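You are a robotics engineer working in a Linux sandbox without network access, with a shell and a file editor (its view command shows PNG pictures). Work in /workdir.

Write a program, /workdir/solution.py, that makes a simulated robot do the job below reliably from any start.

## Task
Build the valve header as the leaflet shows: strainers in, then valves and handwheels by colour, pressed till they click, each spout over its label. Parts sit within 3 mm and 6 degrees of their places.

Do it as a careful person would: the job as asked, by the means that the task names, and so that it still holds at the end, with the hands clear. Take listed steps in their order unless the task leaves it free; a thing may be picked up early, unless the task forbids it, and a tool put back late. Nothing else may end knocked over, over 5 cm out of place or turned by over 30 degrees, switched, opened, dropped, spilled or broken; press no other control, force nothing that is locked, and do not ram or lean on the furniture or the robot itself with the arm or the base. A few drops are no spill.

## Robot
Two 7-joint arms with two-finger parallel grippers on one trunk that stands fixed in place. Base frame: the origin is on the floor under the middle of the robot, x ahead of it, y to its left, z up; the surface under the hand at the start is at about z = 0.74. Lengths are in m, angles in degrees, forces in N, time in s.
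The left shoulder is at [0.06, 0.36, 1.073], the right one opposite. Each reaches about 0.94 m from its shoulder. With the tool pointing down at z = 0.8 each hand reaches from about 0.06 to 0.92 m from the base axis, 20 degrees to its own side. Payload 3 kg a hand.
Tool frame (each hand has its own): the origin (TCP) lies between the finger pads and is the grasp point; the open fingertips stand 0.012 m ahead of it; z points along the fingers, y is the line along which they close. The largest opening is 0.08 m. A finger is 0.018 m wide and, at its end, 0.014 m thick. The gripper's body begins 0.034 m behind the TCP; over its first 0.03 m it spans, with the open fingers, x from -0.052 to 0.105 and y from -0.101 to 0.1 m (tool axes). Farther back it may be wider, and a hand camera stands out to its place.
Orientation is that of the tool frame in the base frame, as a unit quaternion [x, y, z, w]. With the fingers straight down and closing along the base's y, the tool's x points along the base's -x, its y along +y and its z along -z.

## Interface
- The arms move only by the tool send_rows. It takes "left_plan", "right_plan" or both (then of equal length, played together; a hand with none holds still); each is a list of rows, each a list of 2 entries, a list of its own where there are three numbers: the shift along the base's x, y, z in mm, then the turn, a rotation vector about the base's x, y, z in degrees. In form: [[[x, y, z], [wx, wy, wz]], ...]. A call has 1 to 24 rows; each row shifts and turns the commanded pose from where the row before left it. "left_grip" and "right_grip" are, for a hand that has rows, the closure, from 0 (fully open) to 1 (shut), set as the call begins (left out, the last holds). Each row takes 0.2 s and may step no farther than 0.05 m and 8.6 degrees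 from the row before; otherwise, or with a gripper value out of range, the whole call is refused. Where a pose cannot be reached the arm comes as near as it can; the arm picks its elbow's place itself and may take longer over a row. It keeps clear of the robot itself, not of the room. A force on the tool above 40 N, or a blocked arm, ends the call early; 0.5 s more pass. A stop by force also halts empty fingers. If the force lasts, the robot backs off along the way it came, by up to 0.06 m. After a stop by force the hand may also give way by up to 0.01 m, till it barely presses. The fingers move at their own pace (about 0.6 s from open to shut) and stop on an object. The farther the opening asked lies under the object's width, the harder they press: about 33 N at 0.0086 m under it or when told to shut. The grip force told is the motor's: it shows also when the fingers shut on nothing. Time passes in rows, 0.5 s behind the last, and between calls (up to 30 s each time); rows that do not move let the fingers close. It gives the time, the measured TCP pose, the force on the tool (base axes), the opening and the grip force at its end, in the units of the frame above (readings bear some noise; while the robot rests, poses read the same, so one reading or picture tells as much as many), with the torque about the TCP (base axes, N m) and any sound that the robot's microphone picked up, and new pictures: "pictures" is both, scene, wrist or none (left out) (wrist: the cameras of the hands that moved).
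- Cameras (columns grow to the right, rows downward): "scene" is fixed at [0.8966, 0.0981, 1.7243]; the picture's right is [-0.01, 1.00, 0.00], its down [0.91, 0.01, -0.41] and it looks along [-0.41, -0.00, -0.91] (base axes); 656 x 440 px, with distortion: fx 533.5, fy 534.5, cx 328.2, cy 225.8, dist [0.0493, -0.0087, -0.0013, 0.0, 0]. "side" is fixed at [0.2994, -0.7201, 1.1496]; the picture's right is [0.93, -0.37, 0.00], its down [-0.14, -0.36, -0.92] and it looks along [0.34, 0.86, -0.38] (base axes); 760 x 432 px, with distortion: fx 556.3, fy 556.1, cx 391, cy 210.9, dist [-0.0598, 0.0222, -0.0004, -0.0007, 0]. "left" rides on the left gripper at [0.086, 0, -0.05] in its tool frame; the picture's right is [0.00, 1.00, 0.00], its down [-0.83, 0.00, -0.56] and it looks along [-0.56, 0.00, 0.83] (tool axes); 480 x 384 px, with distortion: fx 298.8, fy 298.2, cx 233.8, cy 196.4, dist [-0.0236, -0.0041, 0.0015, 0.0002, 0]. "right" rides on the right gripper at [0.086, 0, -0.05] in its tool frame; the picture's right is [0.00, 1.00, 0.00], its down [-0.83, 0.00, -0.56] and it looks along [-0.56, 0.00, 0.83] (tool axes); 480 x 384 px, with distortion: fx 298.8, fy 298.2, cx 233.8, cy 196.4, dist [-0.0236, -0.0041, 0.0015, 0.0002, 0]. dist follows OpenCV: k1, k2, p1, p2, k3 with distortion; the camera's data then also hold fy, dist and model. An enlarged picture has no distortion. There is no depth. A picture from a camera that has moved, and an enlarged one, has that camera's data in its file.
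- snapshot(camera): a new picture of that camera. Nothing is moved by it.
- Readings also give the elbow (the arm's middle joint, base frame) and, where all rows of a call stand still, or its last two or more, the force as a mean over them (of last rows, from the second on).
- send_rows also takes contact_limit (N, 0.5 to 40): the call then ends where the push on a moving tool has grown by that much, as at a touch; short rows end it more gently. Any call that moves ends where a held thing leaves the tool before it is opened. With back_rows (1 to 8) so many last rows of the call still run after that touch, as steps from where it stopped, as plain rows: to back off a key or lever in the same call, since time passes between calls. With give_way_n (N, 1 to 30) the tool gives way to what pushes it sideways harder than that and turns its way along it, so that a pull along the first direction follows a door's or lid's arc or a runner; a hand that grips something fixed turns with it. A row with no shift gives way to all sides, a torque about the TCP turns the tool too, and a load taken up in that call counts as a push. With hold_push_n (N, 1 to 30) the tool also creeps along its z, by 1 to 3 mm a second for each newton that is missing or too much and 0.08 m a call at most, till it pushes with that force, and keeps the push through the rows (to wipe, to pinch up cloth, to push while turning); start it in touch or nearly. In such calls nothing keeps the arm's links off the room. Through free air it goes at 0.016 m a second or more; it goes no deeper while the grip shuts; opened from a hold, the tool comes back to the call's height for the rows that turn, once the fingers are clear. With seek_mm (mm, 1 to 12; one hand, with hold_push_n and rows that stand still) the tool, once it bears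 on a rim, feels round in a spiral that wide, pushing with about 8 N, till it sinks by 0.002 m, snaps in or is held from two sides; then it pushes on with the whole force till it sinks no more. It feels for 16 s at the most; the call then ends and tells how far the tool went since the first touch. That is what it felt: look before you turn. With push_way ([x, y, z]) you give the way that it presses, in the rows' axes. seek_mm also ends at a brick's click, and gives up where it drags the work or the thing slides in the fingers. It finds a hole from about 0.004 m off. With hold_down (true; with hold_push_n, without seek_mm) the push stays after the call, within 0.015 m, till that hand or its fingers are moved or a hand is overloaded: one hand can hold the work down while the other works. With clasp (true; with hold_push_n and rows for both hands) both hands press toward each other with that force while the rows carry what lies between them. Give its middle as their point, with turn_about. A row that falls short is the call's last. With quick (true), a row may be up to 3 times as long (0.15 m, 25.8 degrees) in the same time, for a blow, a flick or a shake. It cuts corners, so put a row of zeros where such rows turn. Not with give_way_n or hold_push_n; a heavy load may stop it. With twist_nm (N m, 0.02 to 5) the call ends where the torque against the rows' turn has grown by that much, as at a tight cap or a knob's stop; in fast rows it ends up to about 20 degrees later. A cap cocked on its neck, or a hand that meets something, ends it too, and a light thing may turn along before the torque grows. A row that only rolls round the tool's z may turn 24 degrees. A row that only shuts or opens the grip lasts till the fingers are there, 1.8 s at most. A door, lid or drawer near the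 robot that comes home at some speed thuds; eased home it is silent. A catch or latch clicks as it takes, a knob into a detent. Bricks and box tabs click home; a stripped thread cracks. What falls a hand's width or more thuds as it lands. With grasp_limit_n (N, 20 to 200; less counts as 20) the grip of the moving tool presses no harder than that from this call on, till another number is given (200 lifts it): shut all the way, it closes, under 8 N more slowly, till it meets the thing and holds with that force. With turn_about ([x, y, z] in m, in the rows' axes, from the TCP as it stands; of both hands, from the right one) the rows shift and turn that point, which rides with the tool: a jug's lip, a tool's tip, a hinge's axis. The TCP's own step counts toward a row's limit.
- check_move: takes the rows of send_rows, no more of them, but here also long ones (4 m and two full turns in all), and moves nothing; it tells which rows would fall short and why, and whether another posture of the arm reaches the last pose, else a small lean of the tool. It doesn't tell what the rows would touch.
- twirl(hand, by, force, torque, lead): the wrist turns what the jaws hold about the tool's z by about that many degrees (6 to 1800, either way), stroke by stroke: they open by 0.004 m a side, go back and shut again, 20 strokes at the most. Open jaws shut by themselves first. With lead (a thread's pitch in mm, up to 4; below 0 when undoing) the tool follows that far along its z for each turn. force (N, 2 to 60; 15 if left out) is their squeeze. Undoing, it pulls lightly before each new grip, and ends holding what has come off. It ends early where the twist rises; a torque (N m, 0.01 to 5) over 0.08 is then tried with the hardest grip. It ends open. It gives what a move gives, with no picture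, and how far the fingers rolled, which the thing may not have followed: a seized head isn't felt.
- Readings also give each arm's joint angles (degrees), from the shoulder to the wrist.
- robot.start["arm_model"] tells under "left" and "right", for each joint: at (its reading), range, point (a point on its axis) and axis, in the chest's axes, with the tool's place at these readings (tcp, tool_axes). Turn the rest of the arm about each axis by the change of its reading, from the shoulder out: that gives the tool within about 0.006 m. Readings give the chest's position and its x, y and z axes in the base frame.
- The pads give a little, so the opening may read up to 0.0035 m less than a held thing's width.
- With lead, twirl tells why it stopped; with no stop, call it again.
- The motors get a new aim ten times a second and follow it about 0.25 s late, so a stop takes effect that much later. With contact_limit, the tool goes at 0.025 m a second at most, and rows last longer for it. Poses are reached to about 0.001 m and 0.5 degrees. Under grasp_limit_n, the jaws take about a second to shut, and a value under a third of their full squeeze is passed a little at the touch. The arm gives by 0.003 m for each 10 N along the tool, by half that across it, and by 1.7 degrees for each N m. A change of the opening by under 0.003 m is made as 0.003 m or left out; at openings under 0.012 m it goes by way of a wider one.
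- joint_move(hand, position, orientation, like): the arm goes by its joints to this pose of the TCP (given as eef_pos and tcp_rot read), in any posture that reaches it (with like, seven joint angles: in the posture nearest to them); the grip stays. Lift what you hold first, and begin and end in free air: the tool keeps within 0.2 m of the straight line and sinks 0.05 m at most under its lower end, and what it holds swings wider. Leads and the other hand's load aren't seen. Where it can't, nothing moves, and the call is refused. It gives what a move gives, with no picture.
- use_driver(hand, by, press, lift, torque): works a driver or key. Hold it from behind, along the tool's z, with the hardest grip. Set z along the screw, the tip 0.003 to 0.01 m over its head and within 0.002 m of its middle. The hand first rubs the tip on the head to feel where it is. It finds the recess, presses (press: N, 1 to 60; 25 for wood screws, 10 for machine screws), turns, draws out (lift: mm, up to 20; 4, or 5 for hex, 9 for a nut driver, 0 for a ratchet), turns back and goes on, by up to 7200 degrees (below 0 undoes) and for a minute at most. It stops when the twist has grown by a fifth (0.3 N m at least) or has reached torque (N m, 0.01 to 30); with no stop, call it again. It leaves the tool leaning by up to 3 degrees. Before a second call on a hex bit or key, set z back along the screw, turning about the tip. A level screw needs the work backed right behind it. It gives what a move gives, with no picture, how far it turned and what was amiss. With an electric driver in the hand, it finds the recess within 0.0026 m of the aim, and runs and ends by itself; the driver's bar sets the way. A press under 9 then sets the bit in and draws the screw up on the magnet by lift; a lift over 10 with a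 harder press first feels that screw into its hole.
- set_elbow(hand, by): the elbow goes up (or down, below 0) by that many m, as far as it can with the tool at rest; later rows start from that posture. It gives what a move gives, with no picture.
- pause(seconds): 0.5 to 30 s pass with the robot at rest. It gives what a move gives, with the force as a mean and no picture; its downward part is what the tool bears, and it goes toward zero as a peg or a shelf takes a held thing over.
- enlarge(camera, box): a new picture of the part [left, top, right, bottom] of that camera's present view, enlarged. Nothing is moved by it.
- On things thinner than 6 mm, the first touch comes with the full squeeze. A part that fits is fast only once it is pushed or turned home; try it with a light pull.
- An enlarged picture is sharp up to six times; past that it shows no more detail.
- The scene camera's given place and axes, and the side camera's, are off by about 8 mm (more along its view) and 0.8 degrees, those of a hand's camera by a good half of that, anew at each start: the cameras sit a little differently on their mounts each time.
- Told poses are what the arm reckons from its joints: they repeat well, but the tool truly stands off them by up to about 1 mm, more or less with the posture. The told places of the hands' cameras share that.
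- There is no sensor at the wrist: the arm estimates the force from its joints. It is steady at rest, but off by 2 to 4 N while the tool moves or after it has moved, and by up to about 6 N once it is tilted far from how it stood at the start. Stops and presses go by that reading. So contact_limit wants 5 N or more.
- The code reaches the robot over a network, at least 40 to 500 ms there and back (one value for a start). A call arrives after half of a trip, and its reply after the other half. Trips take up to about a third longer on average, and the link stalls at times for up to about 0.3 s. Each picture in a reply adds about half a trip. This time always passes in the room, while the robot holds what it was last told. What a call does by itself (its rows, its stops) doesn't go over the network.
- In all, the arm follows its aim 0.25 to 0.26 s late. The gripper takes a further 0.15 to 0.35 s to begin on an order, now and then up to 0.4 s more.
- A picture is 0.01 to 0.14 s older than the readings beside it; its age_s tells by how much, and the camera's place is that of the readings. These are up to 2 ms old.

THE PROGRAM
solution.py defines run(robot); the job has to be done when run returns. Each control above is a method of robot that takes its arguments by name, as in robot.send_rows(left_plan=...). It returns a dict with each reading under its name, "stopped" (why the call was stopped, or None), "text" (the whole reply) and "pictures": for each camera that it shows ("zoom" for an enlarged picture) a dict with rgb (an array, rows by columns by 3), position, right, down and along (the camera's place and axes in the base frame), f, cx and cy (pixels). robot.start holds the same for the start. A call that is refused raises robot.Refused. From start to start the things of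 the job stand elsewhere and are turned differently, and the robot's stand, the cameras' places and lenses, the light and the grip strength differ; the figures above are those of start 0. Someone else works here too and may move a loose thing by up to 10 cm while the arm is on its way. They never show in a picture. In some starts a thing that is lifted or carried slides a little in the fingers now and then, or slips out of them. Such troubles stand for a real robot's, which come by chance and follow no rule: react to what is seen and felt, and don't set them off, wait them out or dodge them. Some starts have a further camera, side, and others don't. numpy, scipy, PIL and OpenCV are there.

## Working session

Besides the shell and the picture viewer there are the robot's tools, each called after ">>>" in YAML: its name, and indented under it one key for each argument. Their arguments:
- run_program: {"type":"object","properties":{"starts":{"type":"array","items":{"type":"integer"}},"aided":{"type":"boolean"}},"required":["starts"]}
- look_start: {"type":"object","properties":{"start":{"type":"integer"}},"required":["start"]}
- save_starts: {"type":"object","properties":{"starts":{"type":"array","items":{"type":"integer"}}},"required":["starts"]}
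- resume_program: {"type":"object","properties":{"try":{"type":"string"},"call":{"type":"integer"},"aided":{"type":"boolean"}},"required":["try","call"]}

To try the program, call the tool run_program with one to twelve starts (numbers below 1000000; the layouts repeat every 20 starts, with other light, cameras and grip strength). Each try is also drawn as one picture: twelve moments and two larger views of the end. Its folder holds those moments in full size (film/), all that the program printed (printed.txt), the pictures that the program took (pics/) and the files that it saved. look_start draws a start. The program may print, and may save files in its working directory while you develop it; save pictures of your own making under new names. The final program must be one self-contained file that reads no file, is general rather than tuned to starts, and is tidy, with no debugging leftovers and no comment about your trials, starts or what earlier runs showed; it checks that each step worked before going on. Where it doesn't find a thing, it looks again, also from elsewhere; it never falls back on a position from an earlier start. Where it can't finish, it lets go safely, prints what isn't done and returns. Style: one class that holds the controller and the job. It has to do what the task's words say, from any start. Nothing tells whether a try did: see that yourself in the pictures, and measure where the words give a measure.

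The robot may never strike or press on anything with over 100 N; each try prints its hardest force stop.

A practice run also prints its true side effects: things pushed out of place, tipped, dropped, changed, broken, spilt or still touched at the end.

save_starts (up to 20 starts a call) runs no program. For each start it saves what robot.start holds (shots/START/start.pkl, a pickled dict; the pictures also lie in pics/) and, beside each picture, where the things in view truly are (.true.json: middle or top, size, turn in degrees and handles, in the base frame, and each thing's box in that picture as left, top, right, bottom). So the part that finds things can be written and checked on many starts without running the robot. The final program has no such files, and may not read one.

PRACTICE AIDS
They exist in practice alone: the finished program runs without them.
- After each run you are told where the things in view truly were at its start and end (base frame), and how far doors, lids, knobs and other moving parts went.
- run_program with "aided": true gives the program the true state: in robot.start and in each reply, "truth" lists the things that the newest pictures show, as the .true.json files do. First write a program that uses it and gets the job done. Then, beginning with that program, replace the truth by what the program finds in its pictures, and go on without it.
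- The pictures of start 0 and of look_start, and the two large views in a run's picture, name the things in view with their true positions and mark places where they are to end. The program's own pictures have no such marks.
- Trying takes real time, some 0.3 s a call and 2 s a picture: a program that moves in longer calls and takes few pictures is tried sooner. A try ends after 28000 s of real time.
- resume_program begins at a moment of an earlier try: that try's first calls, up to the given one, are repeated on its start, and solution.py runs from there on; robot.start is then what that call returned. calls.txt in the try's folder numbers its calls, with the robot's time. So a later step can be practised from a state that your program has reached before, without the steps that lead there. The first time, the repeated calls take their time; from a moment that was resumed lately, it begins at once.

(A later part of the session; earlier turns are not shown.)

```bash
cd /workdir && ls && wc -l src/* && cat build.sh && cat src/a_vision.py
```

```text
__pycache__
base.py
build.sh
drop.sh
ev.sh
exp.sh
fit_h.py
geo.py
layouts.txt
meas.py
meas2.py
meas3.py
meas4.py
meas5.py
mont.py
pics
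pk.py
rp.py
runs
shots
solution.py
src
start0
t.py
tmp
tv.py
  618 src/a_vision.py
  833 src/b_job.py
   73 src/z_dev.py
 1524 total
#!/bin/bash
cd /workdir
if [ "$1" = final ]; then cat src/a_vision.py src/b_job.py > solution.py; else cat src/a_vision.py src/b_job.py src/z_dev.py > solution.py; fi
python3 -m py_compile solution.py && wc -l solution.py
"""Builds the valve header: strainers into the ports, then valves and handwheels by colour.

Things are found by matching their outlines to the edges in the hand cameras' pictures.
Lengths are in mm and angles in degrees; a pose is a 4 x 4 matrix in the base frame.
A part's frame has its origin in the middle of its foot and z along its axis; a valve's spout
points along -x. The header's frame lies on the table under the row of ports, with y along
that row and the labels toward -x.
"""
from types import SimpleNamespace

import cv2
import numpy as np
from scipy import ndimage
from scipy.spatial.transform import Rotation

TABLE = 740.0
FLOORS = (0.0, 5.0, 11.0)                      # the table, a tray's floor and the header's plate
PORT_Y = (-120.0, -40.0, 40.0, 120.0)
PORT_TOP = 76.0
LABEL_X, LABEL_Z, LABEL_SIZE = -58.0, 11.2, (30.0, 60.0)
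HUES = {"red": (-25, 11, 0.42), "yellow": (35, 68, 0.52),      # from, to, least saturation
        "green": (85, 170, 0.25), "blue": (195, 250, 0.3)}
MATERIALS = {"strainer": {"not steel": (0, 360, 0.45)}, "valve": {"brass": (29, 60, 0.52)}, "wheel": HUES}

# Turned shapes. A ring is an edge: radius, height, slopes of the normals of the two faces that
# meet in it, number of samples. A flank is a cylinder's silhouette: radius, from, to, samples.
PROFILES = {
    "strainer": dict(rings=[(6.95, 38, 45, 90, 24), (8.5, 1.9, -45, 0, 18), (6.95, 0, -90, -45, 12)],
                     flanks=[(8.5, 4, 35, 10)],
                     stripes=[(8.55, z, 0, 0, 12) for z in range(7, 32, 3)]),
    "valve": dict(rings=[(18.25, 0, -90, 0, 36), (18.25, 14.3, 0, 0, 30), (17.96, 51.7, 0, 41, 36),
                         (10.95, 59.75, 41, 90, 18), (2.8, 71.35, 45, 90, 8)],
                  flanks=[(18.25, 1, 13, 3), (17.82, 16, 37, 6), (17.96, 39, 51, 4), (3.96, 62, 69, 3)]),
    "wheel": dict(rings=[(19.5, 0, -90, 0, 44), (19.5, 14.5, 0, 76, 52)], flanks=[]),
    "spout": dict(rings=[(5.4, 34, 78, 90, 20), (8.0, 34, 30, 90, 14)], flanks=[(9.0, 24, 32, 4)]),
    "port": dict(rings=[(9.07, 74.7, 90, 90, 20), (12.4, 76, 0, 90, 20)], flanks=[(12.4, 54, 73, 4)]),
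}
SPOUT_Z = 43.5
PAD = SimpleNamespace(half=8.84, thick=9.53, back=-5.0, front=10.1)
SURE = 0.55                                    # a match this good is taken for the thing
FINGERTIP = 12.0
SHOULDERS = {"left": (60.0, 360.0), "right": (60.0, -360.0)}
LEAST_REACH, EASY_REACH, FULL_REACH = 380.0, 770.0, 790.0
SWIVELS = (-105.0, 190.0)                      # how far a hand turns its camera outward from facing its shoulder
TIPPING = 95.0                                 # the swivel at which it can pitch farthest

# taper: heights and the radii there; grip: the TCP's height over the foot of a standing part;
# holds: the heights at which a fallen one may be taken; width: the opening that a good grip reads;
# rim and seat: the foot's height over the table where it starts to go in and where it is home;
# push and press: the most force (N) used to get it there, in the fingers and under their tips;
# rests: the tilts at which a fallen part is looked for, each with the range and step of its heading.
PARTS = {
    "strainer": SimpleNamespace(
        height=38.0, taper=((0, 38), (8.5, 8.5)), grip=35.5, holds=(7, 19, 28), width=16.3, opening=32.0,
        rim=76.0, seat=50.0, push=7.0, press=7.0, rests=[(90, 180, 10)]),
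    "valve": SimpleNamespace(
        height=71.4, taper=((52, 60, 61), (18.25, 11, 4)), grip=45.0, holds=(12, 19, 45), width=36.0, opening=56.0,
        rim=88.0, seat=49.0, push=33.0, press=33.0,
        rests=[(0, 1, 1), (15, 360, 60), (38, 360, 30), (65, 360, 20), (90, 360, 12), (110, 360, 20)]),
    "wheel": SimpleNamespace(
        height=17.0, taper=((14.5, 17), (20, 6)), grip=14.5, holds=(7, 16), width=38.0, opening=49.0,
        rim=120.5, seat=109.0, push=10.0, press=33.0, rests=[(0, 1, 1), (28, 360, 45), (60, 360, 30), (90, 180, 15)]),
}


# ---------------------------------------------------------------- geometry

def frame(shift=(0, 0, 0), turn=(0, 0, 0)):
    """Pose (or array of poses) from a shift and a rotation vector."""
    shift, turn = np.broadcast_arrays(np.asarray(shift, float), np.asarray(turn, float))
    pose = np.zeros(shift.shape[:-1] + (4, 4))
    rotation = Rotation.from_rotvec(np.radians(turn.reshape(-1, 3))).as_matrix()
    pose[..., :3, :3] = rotation.reshape(shift.shape[:-1] + (3, 3))
    pose[..., :3, 3] = shift
    pose[..., 3, 3] = 1
    return pose


def inverse(pose):
    return np.linalg.inv(pose)


def turned(pose, vectors):
    return vectors @ np.swapaxes(pose[..., :3, :3], -1, -2)


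def placed(pose, points):
    return turned(pose, points) + pose[..., None, :3, 3]


def turn_of(pose):
    return Rotation.from_matrix(pose[:3, :3]).as_rotvec(degrees=True)


def yaw_of(pose):
    return np.degrees(np.arctan2(-pose[0, 1], pose[1, 1]))


def tilt_of(pose):
    return np.degrees(np.arccos(np.clip(pose[2, 2], -1, 1)))


def wrapped(angle, period=360):
    return (angle + period / 2) % period - period / 2


def raised(pose, height):
    return frame((0, 0, height)) @ pose


def levelled(pose):
    return frame(pose[:3, 3], (0, 0, yaw_of(pose)))


def apart(a, b):
    """Distance of two poses, seen from above."""
    return np.linalg.norm(a[:2, 3] - b[:2, 3])


def grid(*axes):
    return np.stack(np.meshgrid(*axes, indexing="ij"), -1).reshape(-1, len(axes))


# ---------------------------------------------------------------- outlines
# An outline is a function of the eye's places (B x 3, in the thing's frame). It gives
# B x N x 8: point, tangent, whether it is seen, and whether it is a dark line, not a step.

def samples(points, tangents, seen, stripe=False):
    out = np.empty(seen.shape + (8,), np.float32)
    out[..., :3], out[..., 3:6], out[..., 6], out[..., 7] = points, tangents, seen, stripe
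    return out


def lathe(name, eye):
    profile = PROFILES[name]
    bearing = np.arctan2(eye[:, 1], eye[:, 0])[:, None]
    distance, height = np.hypot(eye[:, 0], eye[:, 1])[:, None], eye[:, 2:]
    pieces = []
    for key in ("rings", "stripes"):
        for radius, z, below, above, count in profile.get(key, ()):
            angle = (np.arange(count) + 0.5) * 2 * np.pi / count
            ahead = distance * np.cos(angle) - radius
            seen = np.any([ahead * np.cos(s) + (height - z) * np.sin(s) > 0.05 * distance
                           for s in np.radians([below, above])], axis=0)
            c, s = np.cos(bearing + angle), np.sin(bearing + angle)
            pieces.append(samples(np.stack([radius * c, radius * s, np.full_like(c, z)], -1),
                                  np.stack([-s, c, 0 * c], -1), seen, key == "stripes"))
    for radius, low, high, count in profile["flanks"]:
        angle = bearing + np.repeat([-1, 1], count) * np.arccos(radius / np.maximum(distance, radius))
        z = np.broadcast_to(np.tile(np.linspace(low, high, count), 2), angle.shape)
        pieces.append(samples(np.stack([radius * np.cos(angle), radius * np.sin(angle), z], -1),
                              (0, 0, 1), np.broadcast_to(distance > 2 * radius, angle.shape)))
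    return np.concatenate(pieces, 1)


def lathe_at(name, pose, eye):
    out = lathe(name, placed(inverse(pose), eye))
    out[..., :3], out[..., 3:6] = placed(pose, out[..., :3]), turned(pose, out[..., 3:6])
    return out


def segments(ends, count, eye):
    ends = np.asarray(ends, float)
    along = ends[:, 1] - ends[:, 0]
    points = ends[:, None, 0] + along[:, None] * np.linspace(0.1, 0.9, count)[:, None]
    tangents = np.repeat(along / np.linalg.norm(along, axis=1, keepdims=True), count, 0)
    return samples(points.reshape(-1, 3), tangents, np.ones((len(eye), len(tangents)), bool))


def shaded(out, eye, balls):
    """Marks as unseen what lies behind the given balls (x, y, z, radius)."""
    rays = eye[:, None] - out[..., :3]
    rays /= np.linalg.norm(rays, axis=-1, keepdims=True)
    for *centre, radius in balls:
        offset = centre - out[..., :3]
        along = (offset * rays).sum(-1)
        out[..., 6] *= (along < 0) | ((offset ** 2).sum(-1) - along ** 2 > radius ** 2)
    return out


def strainer_outline(eye):
    return lathe("strainer", eye)


def sunk_strainer_outline(eye):
    out = lathe("strainer", eye)
    out[..., 6] *= out[..., 2] > PORT_TOP - PARTS["strainer"].seat + 1
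    return out


def wheel_outline(eye):
    return lathe("wheel", eye)


def valve_body_outline(eye):
    return lathe("valve", eye)


def valve_outline(eye):
    spout = lathe_at("spout", frame((0, 0, SPOUT_Z), (0, -90, 0)), eye)
    body = shaded(lathe("valve", eye), eye, [(-24, 0, SPOUT_Z, 9.5), (-30, 0, SPOUT_Z, 9.5), (0, 0, 67, 2.5)])
    return np.concatenate([body, shaded(spout, eye, [(0, 0, 25, 18), (0, 0, 43, 18)])], 1)


def header_outline(bare):
    """Outline of the labels and of the ports with the given numbers."""
    corners = np.array([(-1, -1), (1, -1), (1, 1), (-1, 1)]) * LABEL_SIZE / 2
    edges = [[(LABEL_X + x, middle + y, LABEL_Z) for x, y in corners[[k - 1, k]]]
             for middle in PORT_Y for k in range(4)]
    return lambda eye: np.concatenate(
        [segments(edges, 9, eye)] + [lathe_at("port", frame((0, PORT_Y[k], 0)), eye) for k in bare], 1)


def pads_outline(opening):
    """Edges of the finger pads in the tool's frame."""
    edges = []
    for side in (-1, 1):
        inner, outer = side * (opening / 2 + 1.5), side * (opening / 2 + PAD.thick)
        edges += [[(PAD.half, outer, PAD.front), (PAD.half, outer, PAD.back)],
                  [(PAD.half, inner, PAD.front), (PAD.half, outer, PAD.front)],
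                  [(PAD.half, inner, PAD.back), (PAD.half, outer, PAD.back)],
                  [(-PAD.half, inner, PAD.back), (-PAD.half, outer - side, PAD.back)]]
    return lambda eye: segments(edges, 10, eye)


OUTLINES = {"strainer": strainer_outline, "valve": valve_outline, "wheel": wheel_outline}
BODIES = dict(OUTLINES, valve=valve_body_outline)
SEATED = dict(OUTLINES, strainer=sunk_strainer_outline)


# ---------------------------------------------------------------- pictures

def told_pose(picture):
    u, _, v = np.linalg.svd(np.array([picture["right"], picture["down"], picture["along"]]).T)
    pose = frame(np.asarray(picture["position"]) * 1000)
    pose[:3, :3] = u @ v
    return pose


def make_view(picture, pose, zoom=1.0):
    """A picture with its lens, its camera's pose and what the searches need of it."""
    rgb = np.asarray(picture["rgb"]).astype(np.float32)
    smooth = cv2.GaussianBlur(rgb, (0, 0), 0.7)
    gx, gy = (cv2.Sobel(smooth, -1, dx, 1 - dx) / 8 for dx in (1, 0))
    tensor = np.dstack([(gx * gx - gy * gy).sum(2), (2 * gx * gy).sum(2), (gx * gx + gy * gy).sum(2)])
    return SimpleNamespace(
        pose=pose, zoom=zoom, image=smooth, tensor=tensor, fields={},
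        noise=max(float(np.sqrt(np.percentile(tensor[..., 2], 35))), 1.0),
        free=np.ones(rgb.shape[:2], np.uint8), size=np.array(rgb.shape[1::-1]),
        focal=np.array([picture["f"], picture.get("fy", picture["f"])]),
        centre=np.array([picture["cx"], picture["cy"]]) - 0.5,
        dist=np.asarray(picture.get("dist", np.zeros(5)), float))


def to_pixels(view, points):
    """Pixels of points given in the camera's frame."""
    depth = np.maximum(points[..., 2], 5)
    x, y = np.clip(points[..., 0] / depth, -1.5, 1.5), np.clip(points[..., 1] / depth, -1.5, 1.5)
    k1, k2, p1, p2, k3 = map(float, view.dist)
    r = x * x + y * y
    gain = 1 + r * (k1 + r * (k2 + r * k3))
    return np.stack([x * gain + 2 * p1 * x * y + p2 * (r + 2 * x * x),
                     y * gain + p1 * (r + 2 * y * y) + 2 * p2 * x * y], -1) * view.focal + view.centre


def project(view, points):
    return to_pixels(view, placed(inverse(view.pose), np.atleast_2d(points)))


def on_level(view, pixels, z):
    """Where the pixels' rays meet the level z."""
    lens = np.array([[view.focal[0], 0, view.centre[0]], [0, view.focal[1], view.centre[1]], [0, 0, 1]])
    flat = cv2.undistortPoints(np.asarray(pixels, float).reshape(-1, 1, 2), lens, view.dist)[:, 0]
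    rays = turned(view.pose, np.c_[flat, np.ones(len(flat))])
    return view.pose[:3, 3] + rays * ((z - view.pose[2, 3]) / np.minimum(rays[:, 2], -0.05))[:, None]


def cover(view, points):
    """Marks the picture as hidden where the hull of these points lies."""
    hull = cv2.convexHull(np.round(project(view, points)).astype(np.int32))
    cv2.fillConvexPoly(view.free, hull, 0)
    cv2.polylines(view.free, [hull], True, 0, 6)


def pixel_index(view, pixels):
    """Row and column of the pixels, and whether each is in the picture and not hidden."""
    inside = np.all((pixels > 2) & (pixels < view.size - 3), -1)
    column, row = np.moveaxis(np.clip(pixels + 0.5, 0, view.size - 1).astype(np.int32), -1, 0)
    return row, column, inside & (view.free[row, column] > 0)


def colour_masks(rgb, hues=HUES):
    hue, saturation, value = np.moveaxis(cv2.cvtColor(rgb.astype(np.float32) / 255, cv2.COLOR_RGB2HSV), -1, 0)
    return {name: ((hue - low) % 360 < high - low) & (saturation > least) & (value > 0.08)
            for name, (low, high, least) in hues.items()}


def likeness(view, kind, pixels):
    """How far the picture around each pixel looks like the part's material, from 0 to 1:
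    coloured for a wheel, brass for a valve, pale and finely lined for a strainer."""
    mask = np.any(list(colour_masks(view.image, MATERIALS[kind]).values()), axis=0)
    if kind == "strainer":
        shade = np.log(view.image.mean(2) + 20)
        lines = cv2.GaussianBlur(np.abs(shade - cv2.GaussianBlur(shade, (0, 0), 1.2)), (0, 0), 1)
        mask = ~mask & (lines > 2 * np.median(lines))
    row, column, _ = pixel_index(view, pixels)
    share = cv2.GaussianBlur(mask.astype(np.float32), (0, 0), 5 if kind == "strainer" else 7)[row, column]
    return share ** 2 if kind == "strainer" else np.minimum(share / 0.6, 1)


def colour_shares(view, points, seen=True):
    """Share of each colour among those of the points that the picture shows."""
    row, column, shown = pixel_index(view, project(view, points))
    shown &= seen
    if shown.sum() < 4:
        return dict.fromkeys(HUES, 0.0)
    return {name: mask.mean() for name, mask in colour_masks(view.image[row[shown], column[shown]][None]).items()}


# ---------------------------------------------------------------- matching outlines to edges

def drawn(view, outline, poses):
    """The outline at each pose: its samples, their pixels and their directions in the picture."""
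< truncated lines 359-379 >
...rray(slides)[:, None, None])
        field, used = view.fields[blur][row, column], out[..., 6] * shown
        agree = ((field[..., 0] * cosine + field[..., 1] * sine) * used).sum(-1)
        scores.append(agree / np.maximum(used.sum(-1), least_shown * out[..., 6].sum(-1) + 1))
    return np.concatenate(scores, 1).T.ravel()


def nearest_edges(view, outline, pose, span):
    """For the outline's seen points, the edge within span pixels across it: points, edges, normals."""
    out, pixels, along = (a[0] for a in drawn(view, outline, pose[None]))
    keep = (out[:, 6] > 0) & pixel_index(view, pixels)[2]
    out, pixels, along = out[keep], pixels[keep], along[keep]
    if not len(out):
        return np.zeros((0, 3)), np.zeros((0, 2)), np.zeros((0, 2))
    normals = along[:, ::-1] * (-1, 1)
    steps = np.arange(-span - 3, span + 3.01, 0.5)
    across = 0
    for slide in (-1.2, 0, 1.2):
        at = (pixels + slide * along)[:, None] + steps[:, None] * normals[:, None]
        across = across + cv2.remap(view.image, at.astype(np.float32), None, cv2.INTER_CUBIC,
                                    borderMode=cv2.BORDER_REPLICATE) / 3
    step = np.linalg.norm(across[:, 6:-2] - across[:, 2:-6], axis=2) / 2
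    line = (across[:, 8:] + across[:, :-8] - 2 * across[:, 4:-4]).mean(2) / 2
    strength, steps = np.where(out[:, 7:] > 0, line, step), steps[5:-5]
    before, middle, after = strength[:, :-2], strength[:, 1:-1], strength[:, 2:]
    peaks = (middle >= before) & (middle > after) & (middle > 2 * view.noise)
    merit = peaks * np.sqrt(np.abs(middle)) * np.exp(-(steps / span) ** 2)
    best = np.arange(len(out)), merit.argmax(1)
    found = peaks[best]
    offset = steps[best[1]] + 0.25 * (before - after)[best] / np.minimum((before - 2 * middle + after)[best], -1e-6)
    return out[found, :3], (pixels + offset[:, None] * normals)[found], normals[found]


def pull(view, outline, pose, span, nudges):
    """Normal equations for the parameters of nudges, which are poses in the camera's frame:
    the present one, then one for a step of 0.01 in each parameter."""
    points, edges, normals = nearest_edges(view, outline, pose, span * view.zoom ** 0.6)
    errors = ((to_pixels(view, placed(nudges, points)) - edges) * normals).sum(-1) / view.zoom ** 0.6
    slopes = (errors[1:] - errors[0]) / 0.01
    weights = 1 / (1 + (errors[0] / max(span / 3, 0.4)) ** 2) ** 2
    return (slopes * weights) @ slopes.T, (slopes * weights) @ errors[0]


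def nudged(values):
    values = values + np.vstack([np.zeros(6), 0.01 * np.eye(6)])
    return frame(values[:, :3], values[:, 3:])


def refine(views, outline, pose, spread, spans=(4, 3, 3, 2, 2, 1.5, 1.5, 1.5), pivot=None):
    """Fits the outline to the edges. spread is how far it may shift along and turn about
    the axes of the pivot, which is its own pose unless another is given."""
    values, prior = np.zeros(6), 1 / np.square(spread)
    before = pose if pivot is None else pivot
    after = inverse(before) @ pose
    for span in spans:
        poses = before @ nudged(values) @ after
        matrix, vector = np.diag(prior), prior * values
        for view in views:
            a, b = pull(view, outline, poses[0], span, inverse(view.pose) @ poses)
            matrix, vector = matrix + a, vector + b
        values = values - np.linalg.solve(matrix, vector)
    return before @ frame(values[:3], values[3:]) @ after


def mount_error(views, header):
    """Fits one hand camera's true place on its mount to its pictures of its own finger pads and of
    the header, which the last of them showed at that pose. Gives that correction and the header's pose."""
    told, last = [view.pose for view in views], views[-1]
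    shifts = grid(*[np.arange(-14, 14.1, 0.7)] * 2, np.arange(-14, 15, 2.0))
    moves = last.pose @ frame(shifts) @ inverse(last.pose)
    best = sum(match(view, pads_outline(view.opening), view.pose @ frame(-shifts) @ inverse(view.pose) @ view.tool, 1.5)
               for view in views[-2:]).argmax()
    values, header = np.r_[shifts[best], np.zeros(9)], levelled(moves[best] @ header)
    prior = 1 / np.square([5, 5, 5, 0.6, 0.6, 0.6, 20, 20, 10, 0.01, 0.01, 5])
    ports = header_outline(range(4))
    for span in (4, 4, 4, 3, 3, 3, 2, 2, 1.5, 1.5, 1.5):
        mounts, headers = nudged(values[:6]), header @ nudged(values[6:])
        matrix, vector = np.diag(prior), prior * values
        for view, pose in zip(views, told):
            view.pose = pose @ mounts[0]
            cameras = inverse(pose @ mounts)
            a, b = pull(view, ports, headers[0], span, np.concatenate([cameras @ headers[0], cameras[0] @ headers[1:]]))
            matrix, vector = matrix + a, vector + b
            a, b = pull(view, pads_outline(view.opening), view.tool, min(span, 3), cameras @ view.tool)
            matrix[:6, :6] += 2 * a
            vector[:6] += 2 * b
        values = values - np.linalg.solve(matrix, vector)
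    return frame(values[:3], values[3:6]), header @ frame(values[6:9], values[9:])


# ---------------------------------------------------------------- finding things

def label_blobs(view, z):
    """Coloured patches of a label's size: colour, middle, yaw."""
    blobs = []
    for colour, mask in colour_masks(view.image).items():
        mask = cv2.morphologyEx(mask.astype(np.uint8), cv2.MORPH_CLOSE, np.ones((3, 3), np.uint8))
        for contour in cv2.findContours(mask, cv2.RETR_EXTERNAL, cv2.CHAIN_APPROX_NONE)[0]:
            if len(contour) < 40:
                continue
            flat = on_level(view, contour[:, 0], z)[:, :2].astype(np.float32)
            middle, (a, b), angle = cv2.minAreaRect(flat)
            if a > b:
                a, b, angle = b, a, angle + 90
            filled = cv2.contourArea(cv2.convexHull(flat)) / max(a * b, 1)
            if abs(a - LABEL_SIZE[0]) < 6 and abs(b - LABEL_SIZE[1]) < 8 and filled > 0.85:
                blobs.append((colour, np.array(middle), wrapped(angle, 180)))
    return blobs


def header_guesses(view, table, order):
    """Poses of the header that the labels in the picture allow; order is their colours, if known."""
    blobs = label_blobs(view, table + LABEL_Z)
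    for colour, middle, yaw in blobs:
        for _, other, _ in blobs:
            dx, dy = other - middle
            row = wrapped(np.degrees(np.arctan2(-dx, dy)), 180)
            if 60 < np.hypot(dx, dy) < 260 and abs(wrapped(row - yaw, 180)) < 6:
                yaw = row
        for slot, y in enumerate(PORT_Y):
            if order is None or order[slot] == colour:
                yield frame((*middle, table), (0, 0, yaw)) @ frame((-LABEL_X, -y, 0))


def label_colours(view, header):
    """The labels' colours, port by port: "plain" where there is none, None where it isn't seen."""
    rim = np.array([(x, y, 0) for x, y in grid(np.linspace(-13, 13, 5), np.linspace(-28, 28, 9))
                    if abs(x) > 12 or abs(y) > 27])
    colours = []
    for y in PORT_Y:
        points = placed(header, rim + (LABEL_X, y, LABEL_Z))
        shares = dict(colour_shares(view, points), plain=0.4)
        seen = pixel_index(view, project(view, points))[2].mean() > 0.4
        colours.append(max(shares, key=shares.get) if seen else None)
    return colours


def part_colour(view, kind, pose):
    """A wheel's colour or that of a valve's collar; None where it can't be told."""
    if kind == "wheel":
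        shares = colour_shares(view, placed(pose, skin(kind) * (0.85, 0.85, 0.7) + (0, 0, 2)))
        least = 0.6 if tilt_of(pose) < 10 else 0.85
    else:
        eye = placed(inverse(pose), view.pose[None, :3, 3])
        angle, z = grid(np.arctan2(eye[0, 1], eye[0, 0]) + np.radians(np.arange(-75, 76, 7.5)), (3, 7, 11)).T
        points = np.c_[18.3 * np.cos(angle), 18.3 * np.sin(angle), z]
        out = samples(points, 0, np.ones((1, len(points)), bool))
        out = shaded(out, eye, [(-24, 0, SPOUT_Z, 10), (-30, 0, SPOUT_Z, 10)])
        shares, least = colour_shares(view, placed(pose, points), out[0, :, 6] > 0), 0.15
        shares["yellow"] *= 0.3                    # brass looks much like it
    colour = max(shares, key=shares.get)
    return colour if shares[colour] > least else None


def spout_turned(view, pose):
    """The valve's pose turned about its axis to where the spout is seen."""
    poses = pose @ frame(turn=np.outer(np.arange(0, 360, 3), (0, 0, 1)))
    poses = poses[poses[:, 2, 0] < 0.5]            # it can't point down into the table
    return poses[match(view, lambda eye: valve_outline(eye)[:, -42:], poses, 1.0).argmax()]


def rib_turned(view, pose):
    """The wheel's pose turned about its axis, by the least angle, to where its eight ribs are seen."""
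    x, y, _ = placed(inverse(pose), view.pose[None, :3, 3])[0]
    rib = bearing = np.degrees(np.arctan2(y, x))
    for window in (56, 13, 13):
        angles = np.radians(rib + np.arange(-window, window + 0.1, 0.5))
        angle, z = grid(angles, np.arange(2, 10.1, 0.5)).T
        pixels = project(view, placed(pose, np.c_[20.3 * np.cos(angle), 20.3 * np.sin(angle), z]))
        flank = cv2.remap(view.image, pixels.reshape(len(angles), -1, 2).astype(np.float32), None, cv2.INTER_LINEAR)
        steps = np.linalg.norm(np.gradient(np.log(flank.mean(1) + 10), axis=0), axis=1)
        steps = np.sqrt(np.maximum(steps - np.median(steps), 0))
        rib = bearing + wrapped(np.angle(steps @ np.exp(8j * angles), deg=True) / 8 - bearing, 45)
    return pose @ frame(turn=(0, 0, wrapped(rib, 45)))


def skin(kind):
    """Points all over a part's surface."""
    shape = PARTS[kind]
    z, angle = grid(np.linspace(0, shape.height, 12), np.radians(np.arange(0, 360, 20))).T
    radius = np.interp(z, *shape.taper)
    points = np.c_[radius * np.cos(angle), radius * np.sin(angle), z]
    return np.vstack([points, spout_skin()]) if kind == "valve" else points


def spout_skin():
    x, angle = grid((-24, -29, -34), np.radians(np.arange(0, 360, 30))).T
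    return np.c_[x, 9 * np.cos(angle), SPOUT_Z + 9 * np.sin(angle)]


def middle_of(kind):
    return frame((0, 0, PARTS[kind].height / 2))


def bore_shown(view, pose):
    """Whether the face of the wheel that is turned to the camera has the dark bore in its middle."""
    eye = placed(inverse(pose), view.pose[None, :3, 3])[0]
    radius, angle = grid((2, 8), np.radians(np.arange(0, 360, 30))).T
    points = np.c_[radius * np.cos(angle), radius * np.sin(angle), np.full_like(angle, 14.5 * (eye[2] > 7))]
    row, column, _ = pixel_index(view, project(view, placed(pose, points)))
    middle, around = view.image[row, column].max(1).reshape(2, -1)
    return np.median(middle) < 0.65 * np.percentile(around, 10)


def upended(kind, pose):
    """The pose with the part's ends changed round."""
    middle = frame((0, 0, 7.25)) if kind == "wheel" else middle_of(kind)
    return pose @ middle @ frame(turn=(180, 0, 0)) @ inverse(middle)


def leeway(kind, free):
    """How far a part may be turned about its x and y from the way it was taken to rest."""
    return np.array([12.0, 0.0 if kind == "strainer" else 12.0]) * free


def fit_part(view, kind, pose, free):
    """Fits a part near the pose, upright unless it is free to lean or lie; gives it as a record."""
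    middle, (swing, lean) = middle_of(kind), leeway(kind, free) + 0.1
    spread = (6, 6, 1.5 if free else 3, lean, lean, swing)
    if kind == "valve":
        spans = (6, 5, 4, 3, 2, 2) if free else (4, 3, 2, 2)
        pose = spout_turned(view, refine([view], BODIES[kind], pose, spread, spans, levelled(pose @ middle)))
        spread = (3, 3, 3, lean / 2, lean / 2, 5)
    pose = refine([view], OUTLINES[kind], pose, spread, pivot=levelled(pose @ middle))
    foot_shown = placed(inverse(pose), view.pose[None, :3, 3])[0, 2] < 7
    if kind == "wheel" and bore_shown(view, pose) != foot_shown or kind == "strainer" and tilt_of(pose) > 90:
        pose = upended(kind, pose)
    return SimpleNamespace(kind=kind, pose=pose, score=match(view, OUTLINES[kind], pose[None], 0.6)[0],
                           colour=None if kind == "strainer" else part_colour(view, kind, pose))


def settled(view, kind, pose, table, free):
    """The best match among the poses close around this one, at the heights that the part may rest on."""
    middle, steps = middle_of(kind), np.arange(-3, 3.1, 0.75)
    turns = np.unique(grid(*np.outer(leeway(kind, free), np.linspace(-1, 1, 5)), (0,)), axis=0)
    sight = (pose @ middle)[:3, 3] - view.pose[:3, 3]
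    for _ in range(1 + free):
        shifts = grid(steps, steps, table + np.array(FLOORS) - placed(pose, skin(kind))[:, 2].min())
        poses = frame(shifts * (1, 1, 0) + shifts[:, 2:] * sight / sight[2]) @ pose
        pose = poses[match(view, BODIES[kind], poses, 1.0).argmax()]
        poses = pose @ middle @ frame(turn=turns) @ inverse(middle)
        pose = poses[match(view, BODIES[kind], poses, 1.0).argmax()]
    return pose


def candidates(view, kind, table, free, where):
    """The best matches of a part on the table or a tray: standing or, if it is free, in any way it may rest.
    where tells which of the places given to it are to be searched."""
    stride = 3 if kind == "strainer" else 4
    attitudes = np.array([frame(turn=(0, 0, heading)) @ frame(turn=(0, tilt, 0))
                          for tilt, sweep, step in (PARTS[kind].rests if free else [(0, 1, 1)])
                          for heading in range(0, sweep, step)]) @ inverse(middle_of(kind))
    levels = table + FLOORS[1] - placed(attitudes, skin(kind))[..., 2].min(1)
    slides = grid(*[(np.arange(4) - 1.5) * stride] * 2)
    tiles = grid(*(np.arange(2 * stride, side, 4 * stride) for side in view.size))
    places = on_level(view, tiles, levels.mean())
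    weights = likeness(view, kind, tiles[:, None] + slides) if free else np.ones((len(tiles), len(slides)))
    near = np.linalg.norm(places - view.pose[:3, 3], axis=1) < 1.3 * view.focal[0]
    wanted = where(places) & near & (weights.max(1) > 0.3)
    if not wanted.any():
        return []
    tiles, pixels = tiles[wanted], (tiles[wanted, None] + slides).reshape(-1, 2)
    poses = np.concatenate([frame(on_level(view, tiles, level)) @ turn for turn, level in zip(attitudes, levels)])
    scores = match(view, BODIES[kind], poses, stride / 2.5, slides=slides).reshape(len(attitudes), -1)
    scores *= weights[wanted].ravel()
    found = []
    while len(found) < (50 if free else 10) and scores.max() > 0.1:
        way, spot = np.unravel_index(scores.argmax(), scores.shape)
        alike = attitudes[:, :3, 2] @ attitudes[way, :3, 2] > 0.9
        distance = np.linalg.norm(pixels - pixels[spot], axis=1) / stride
        scores[np.ix_(alike, distance < 2.3)] = 0
        scores[:, distance < 6] *= 0.97 if free else 0.7
        pose = frame(on_level(view, pixels[spot], levels[way])[0]) @ attitudes[way]
        found.append(fit_part(view, kind, settled(view, kind, pose, table, free), free))
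    return sorted(found, key=lambda part: -part.score)
```

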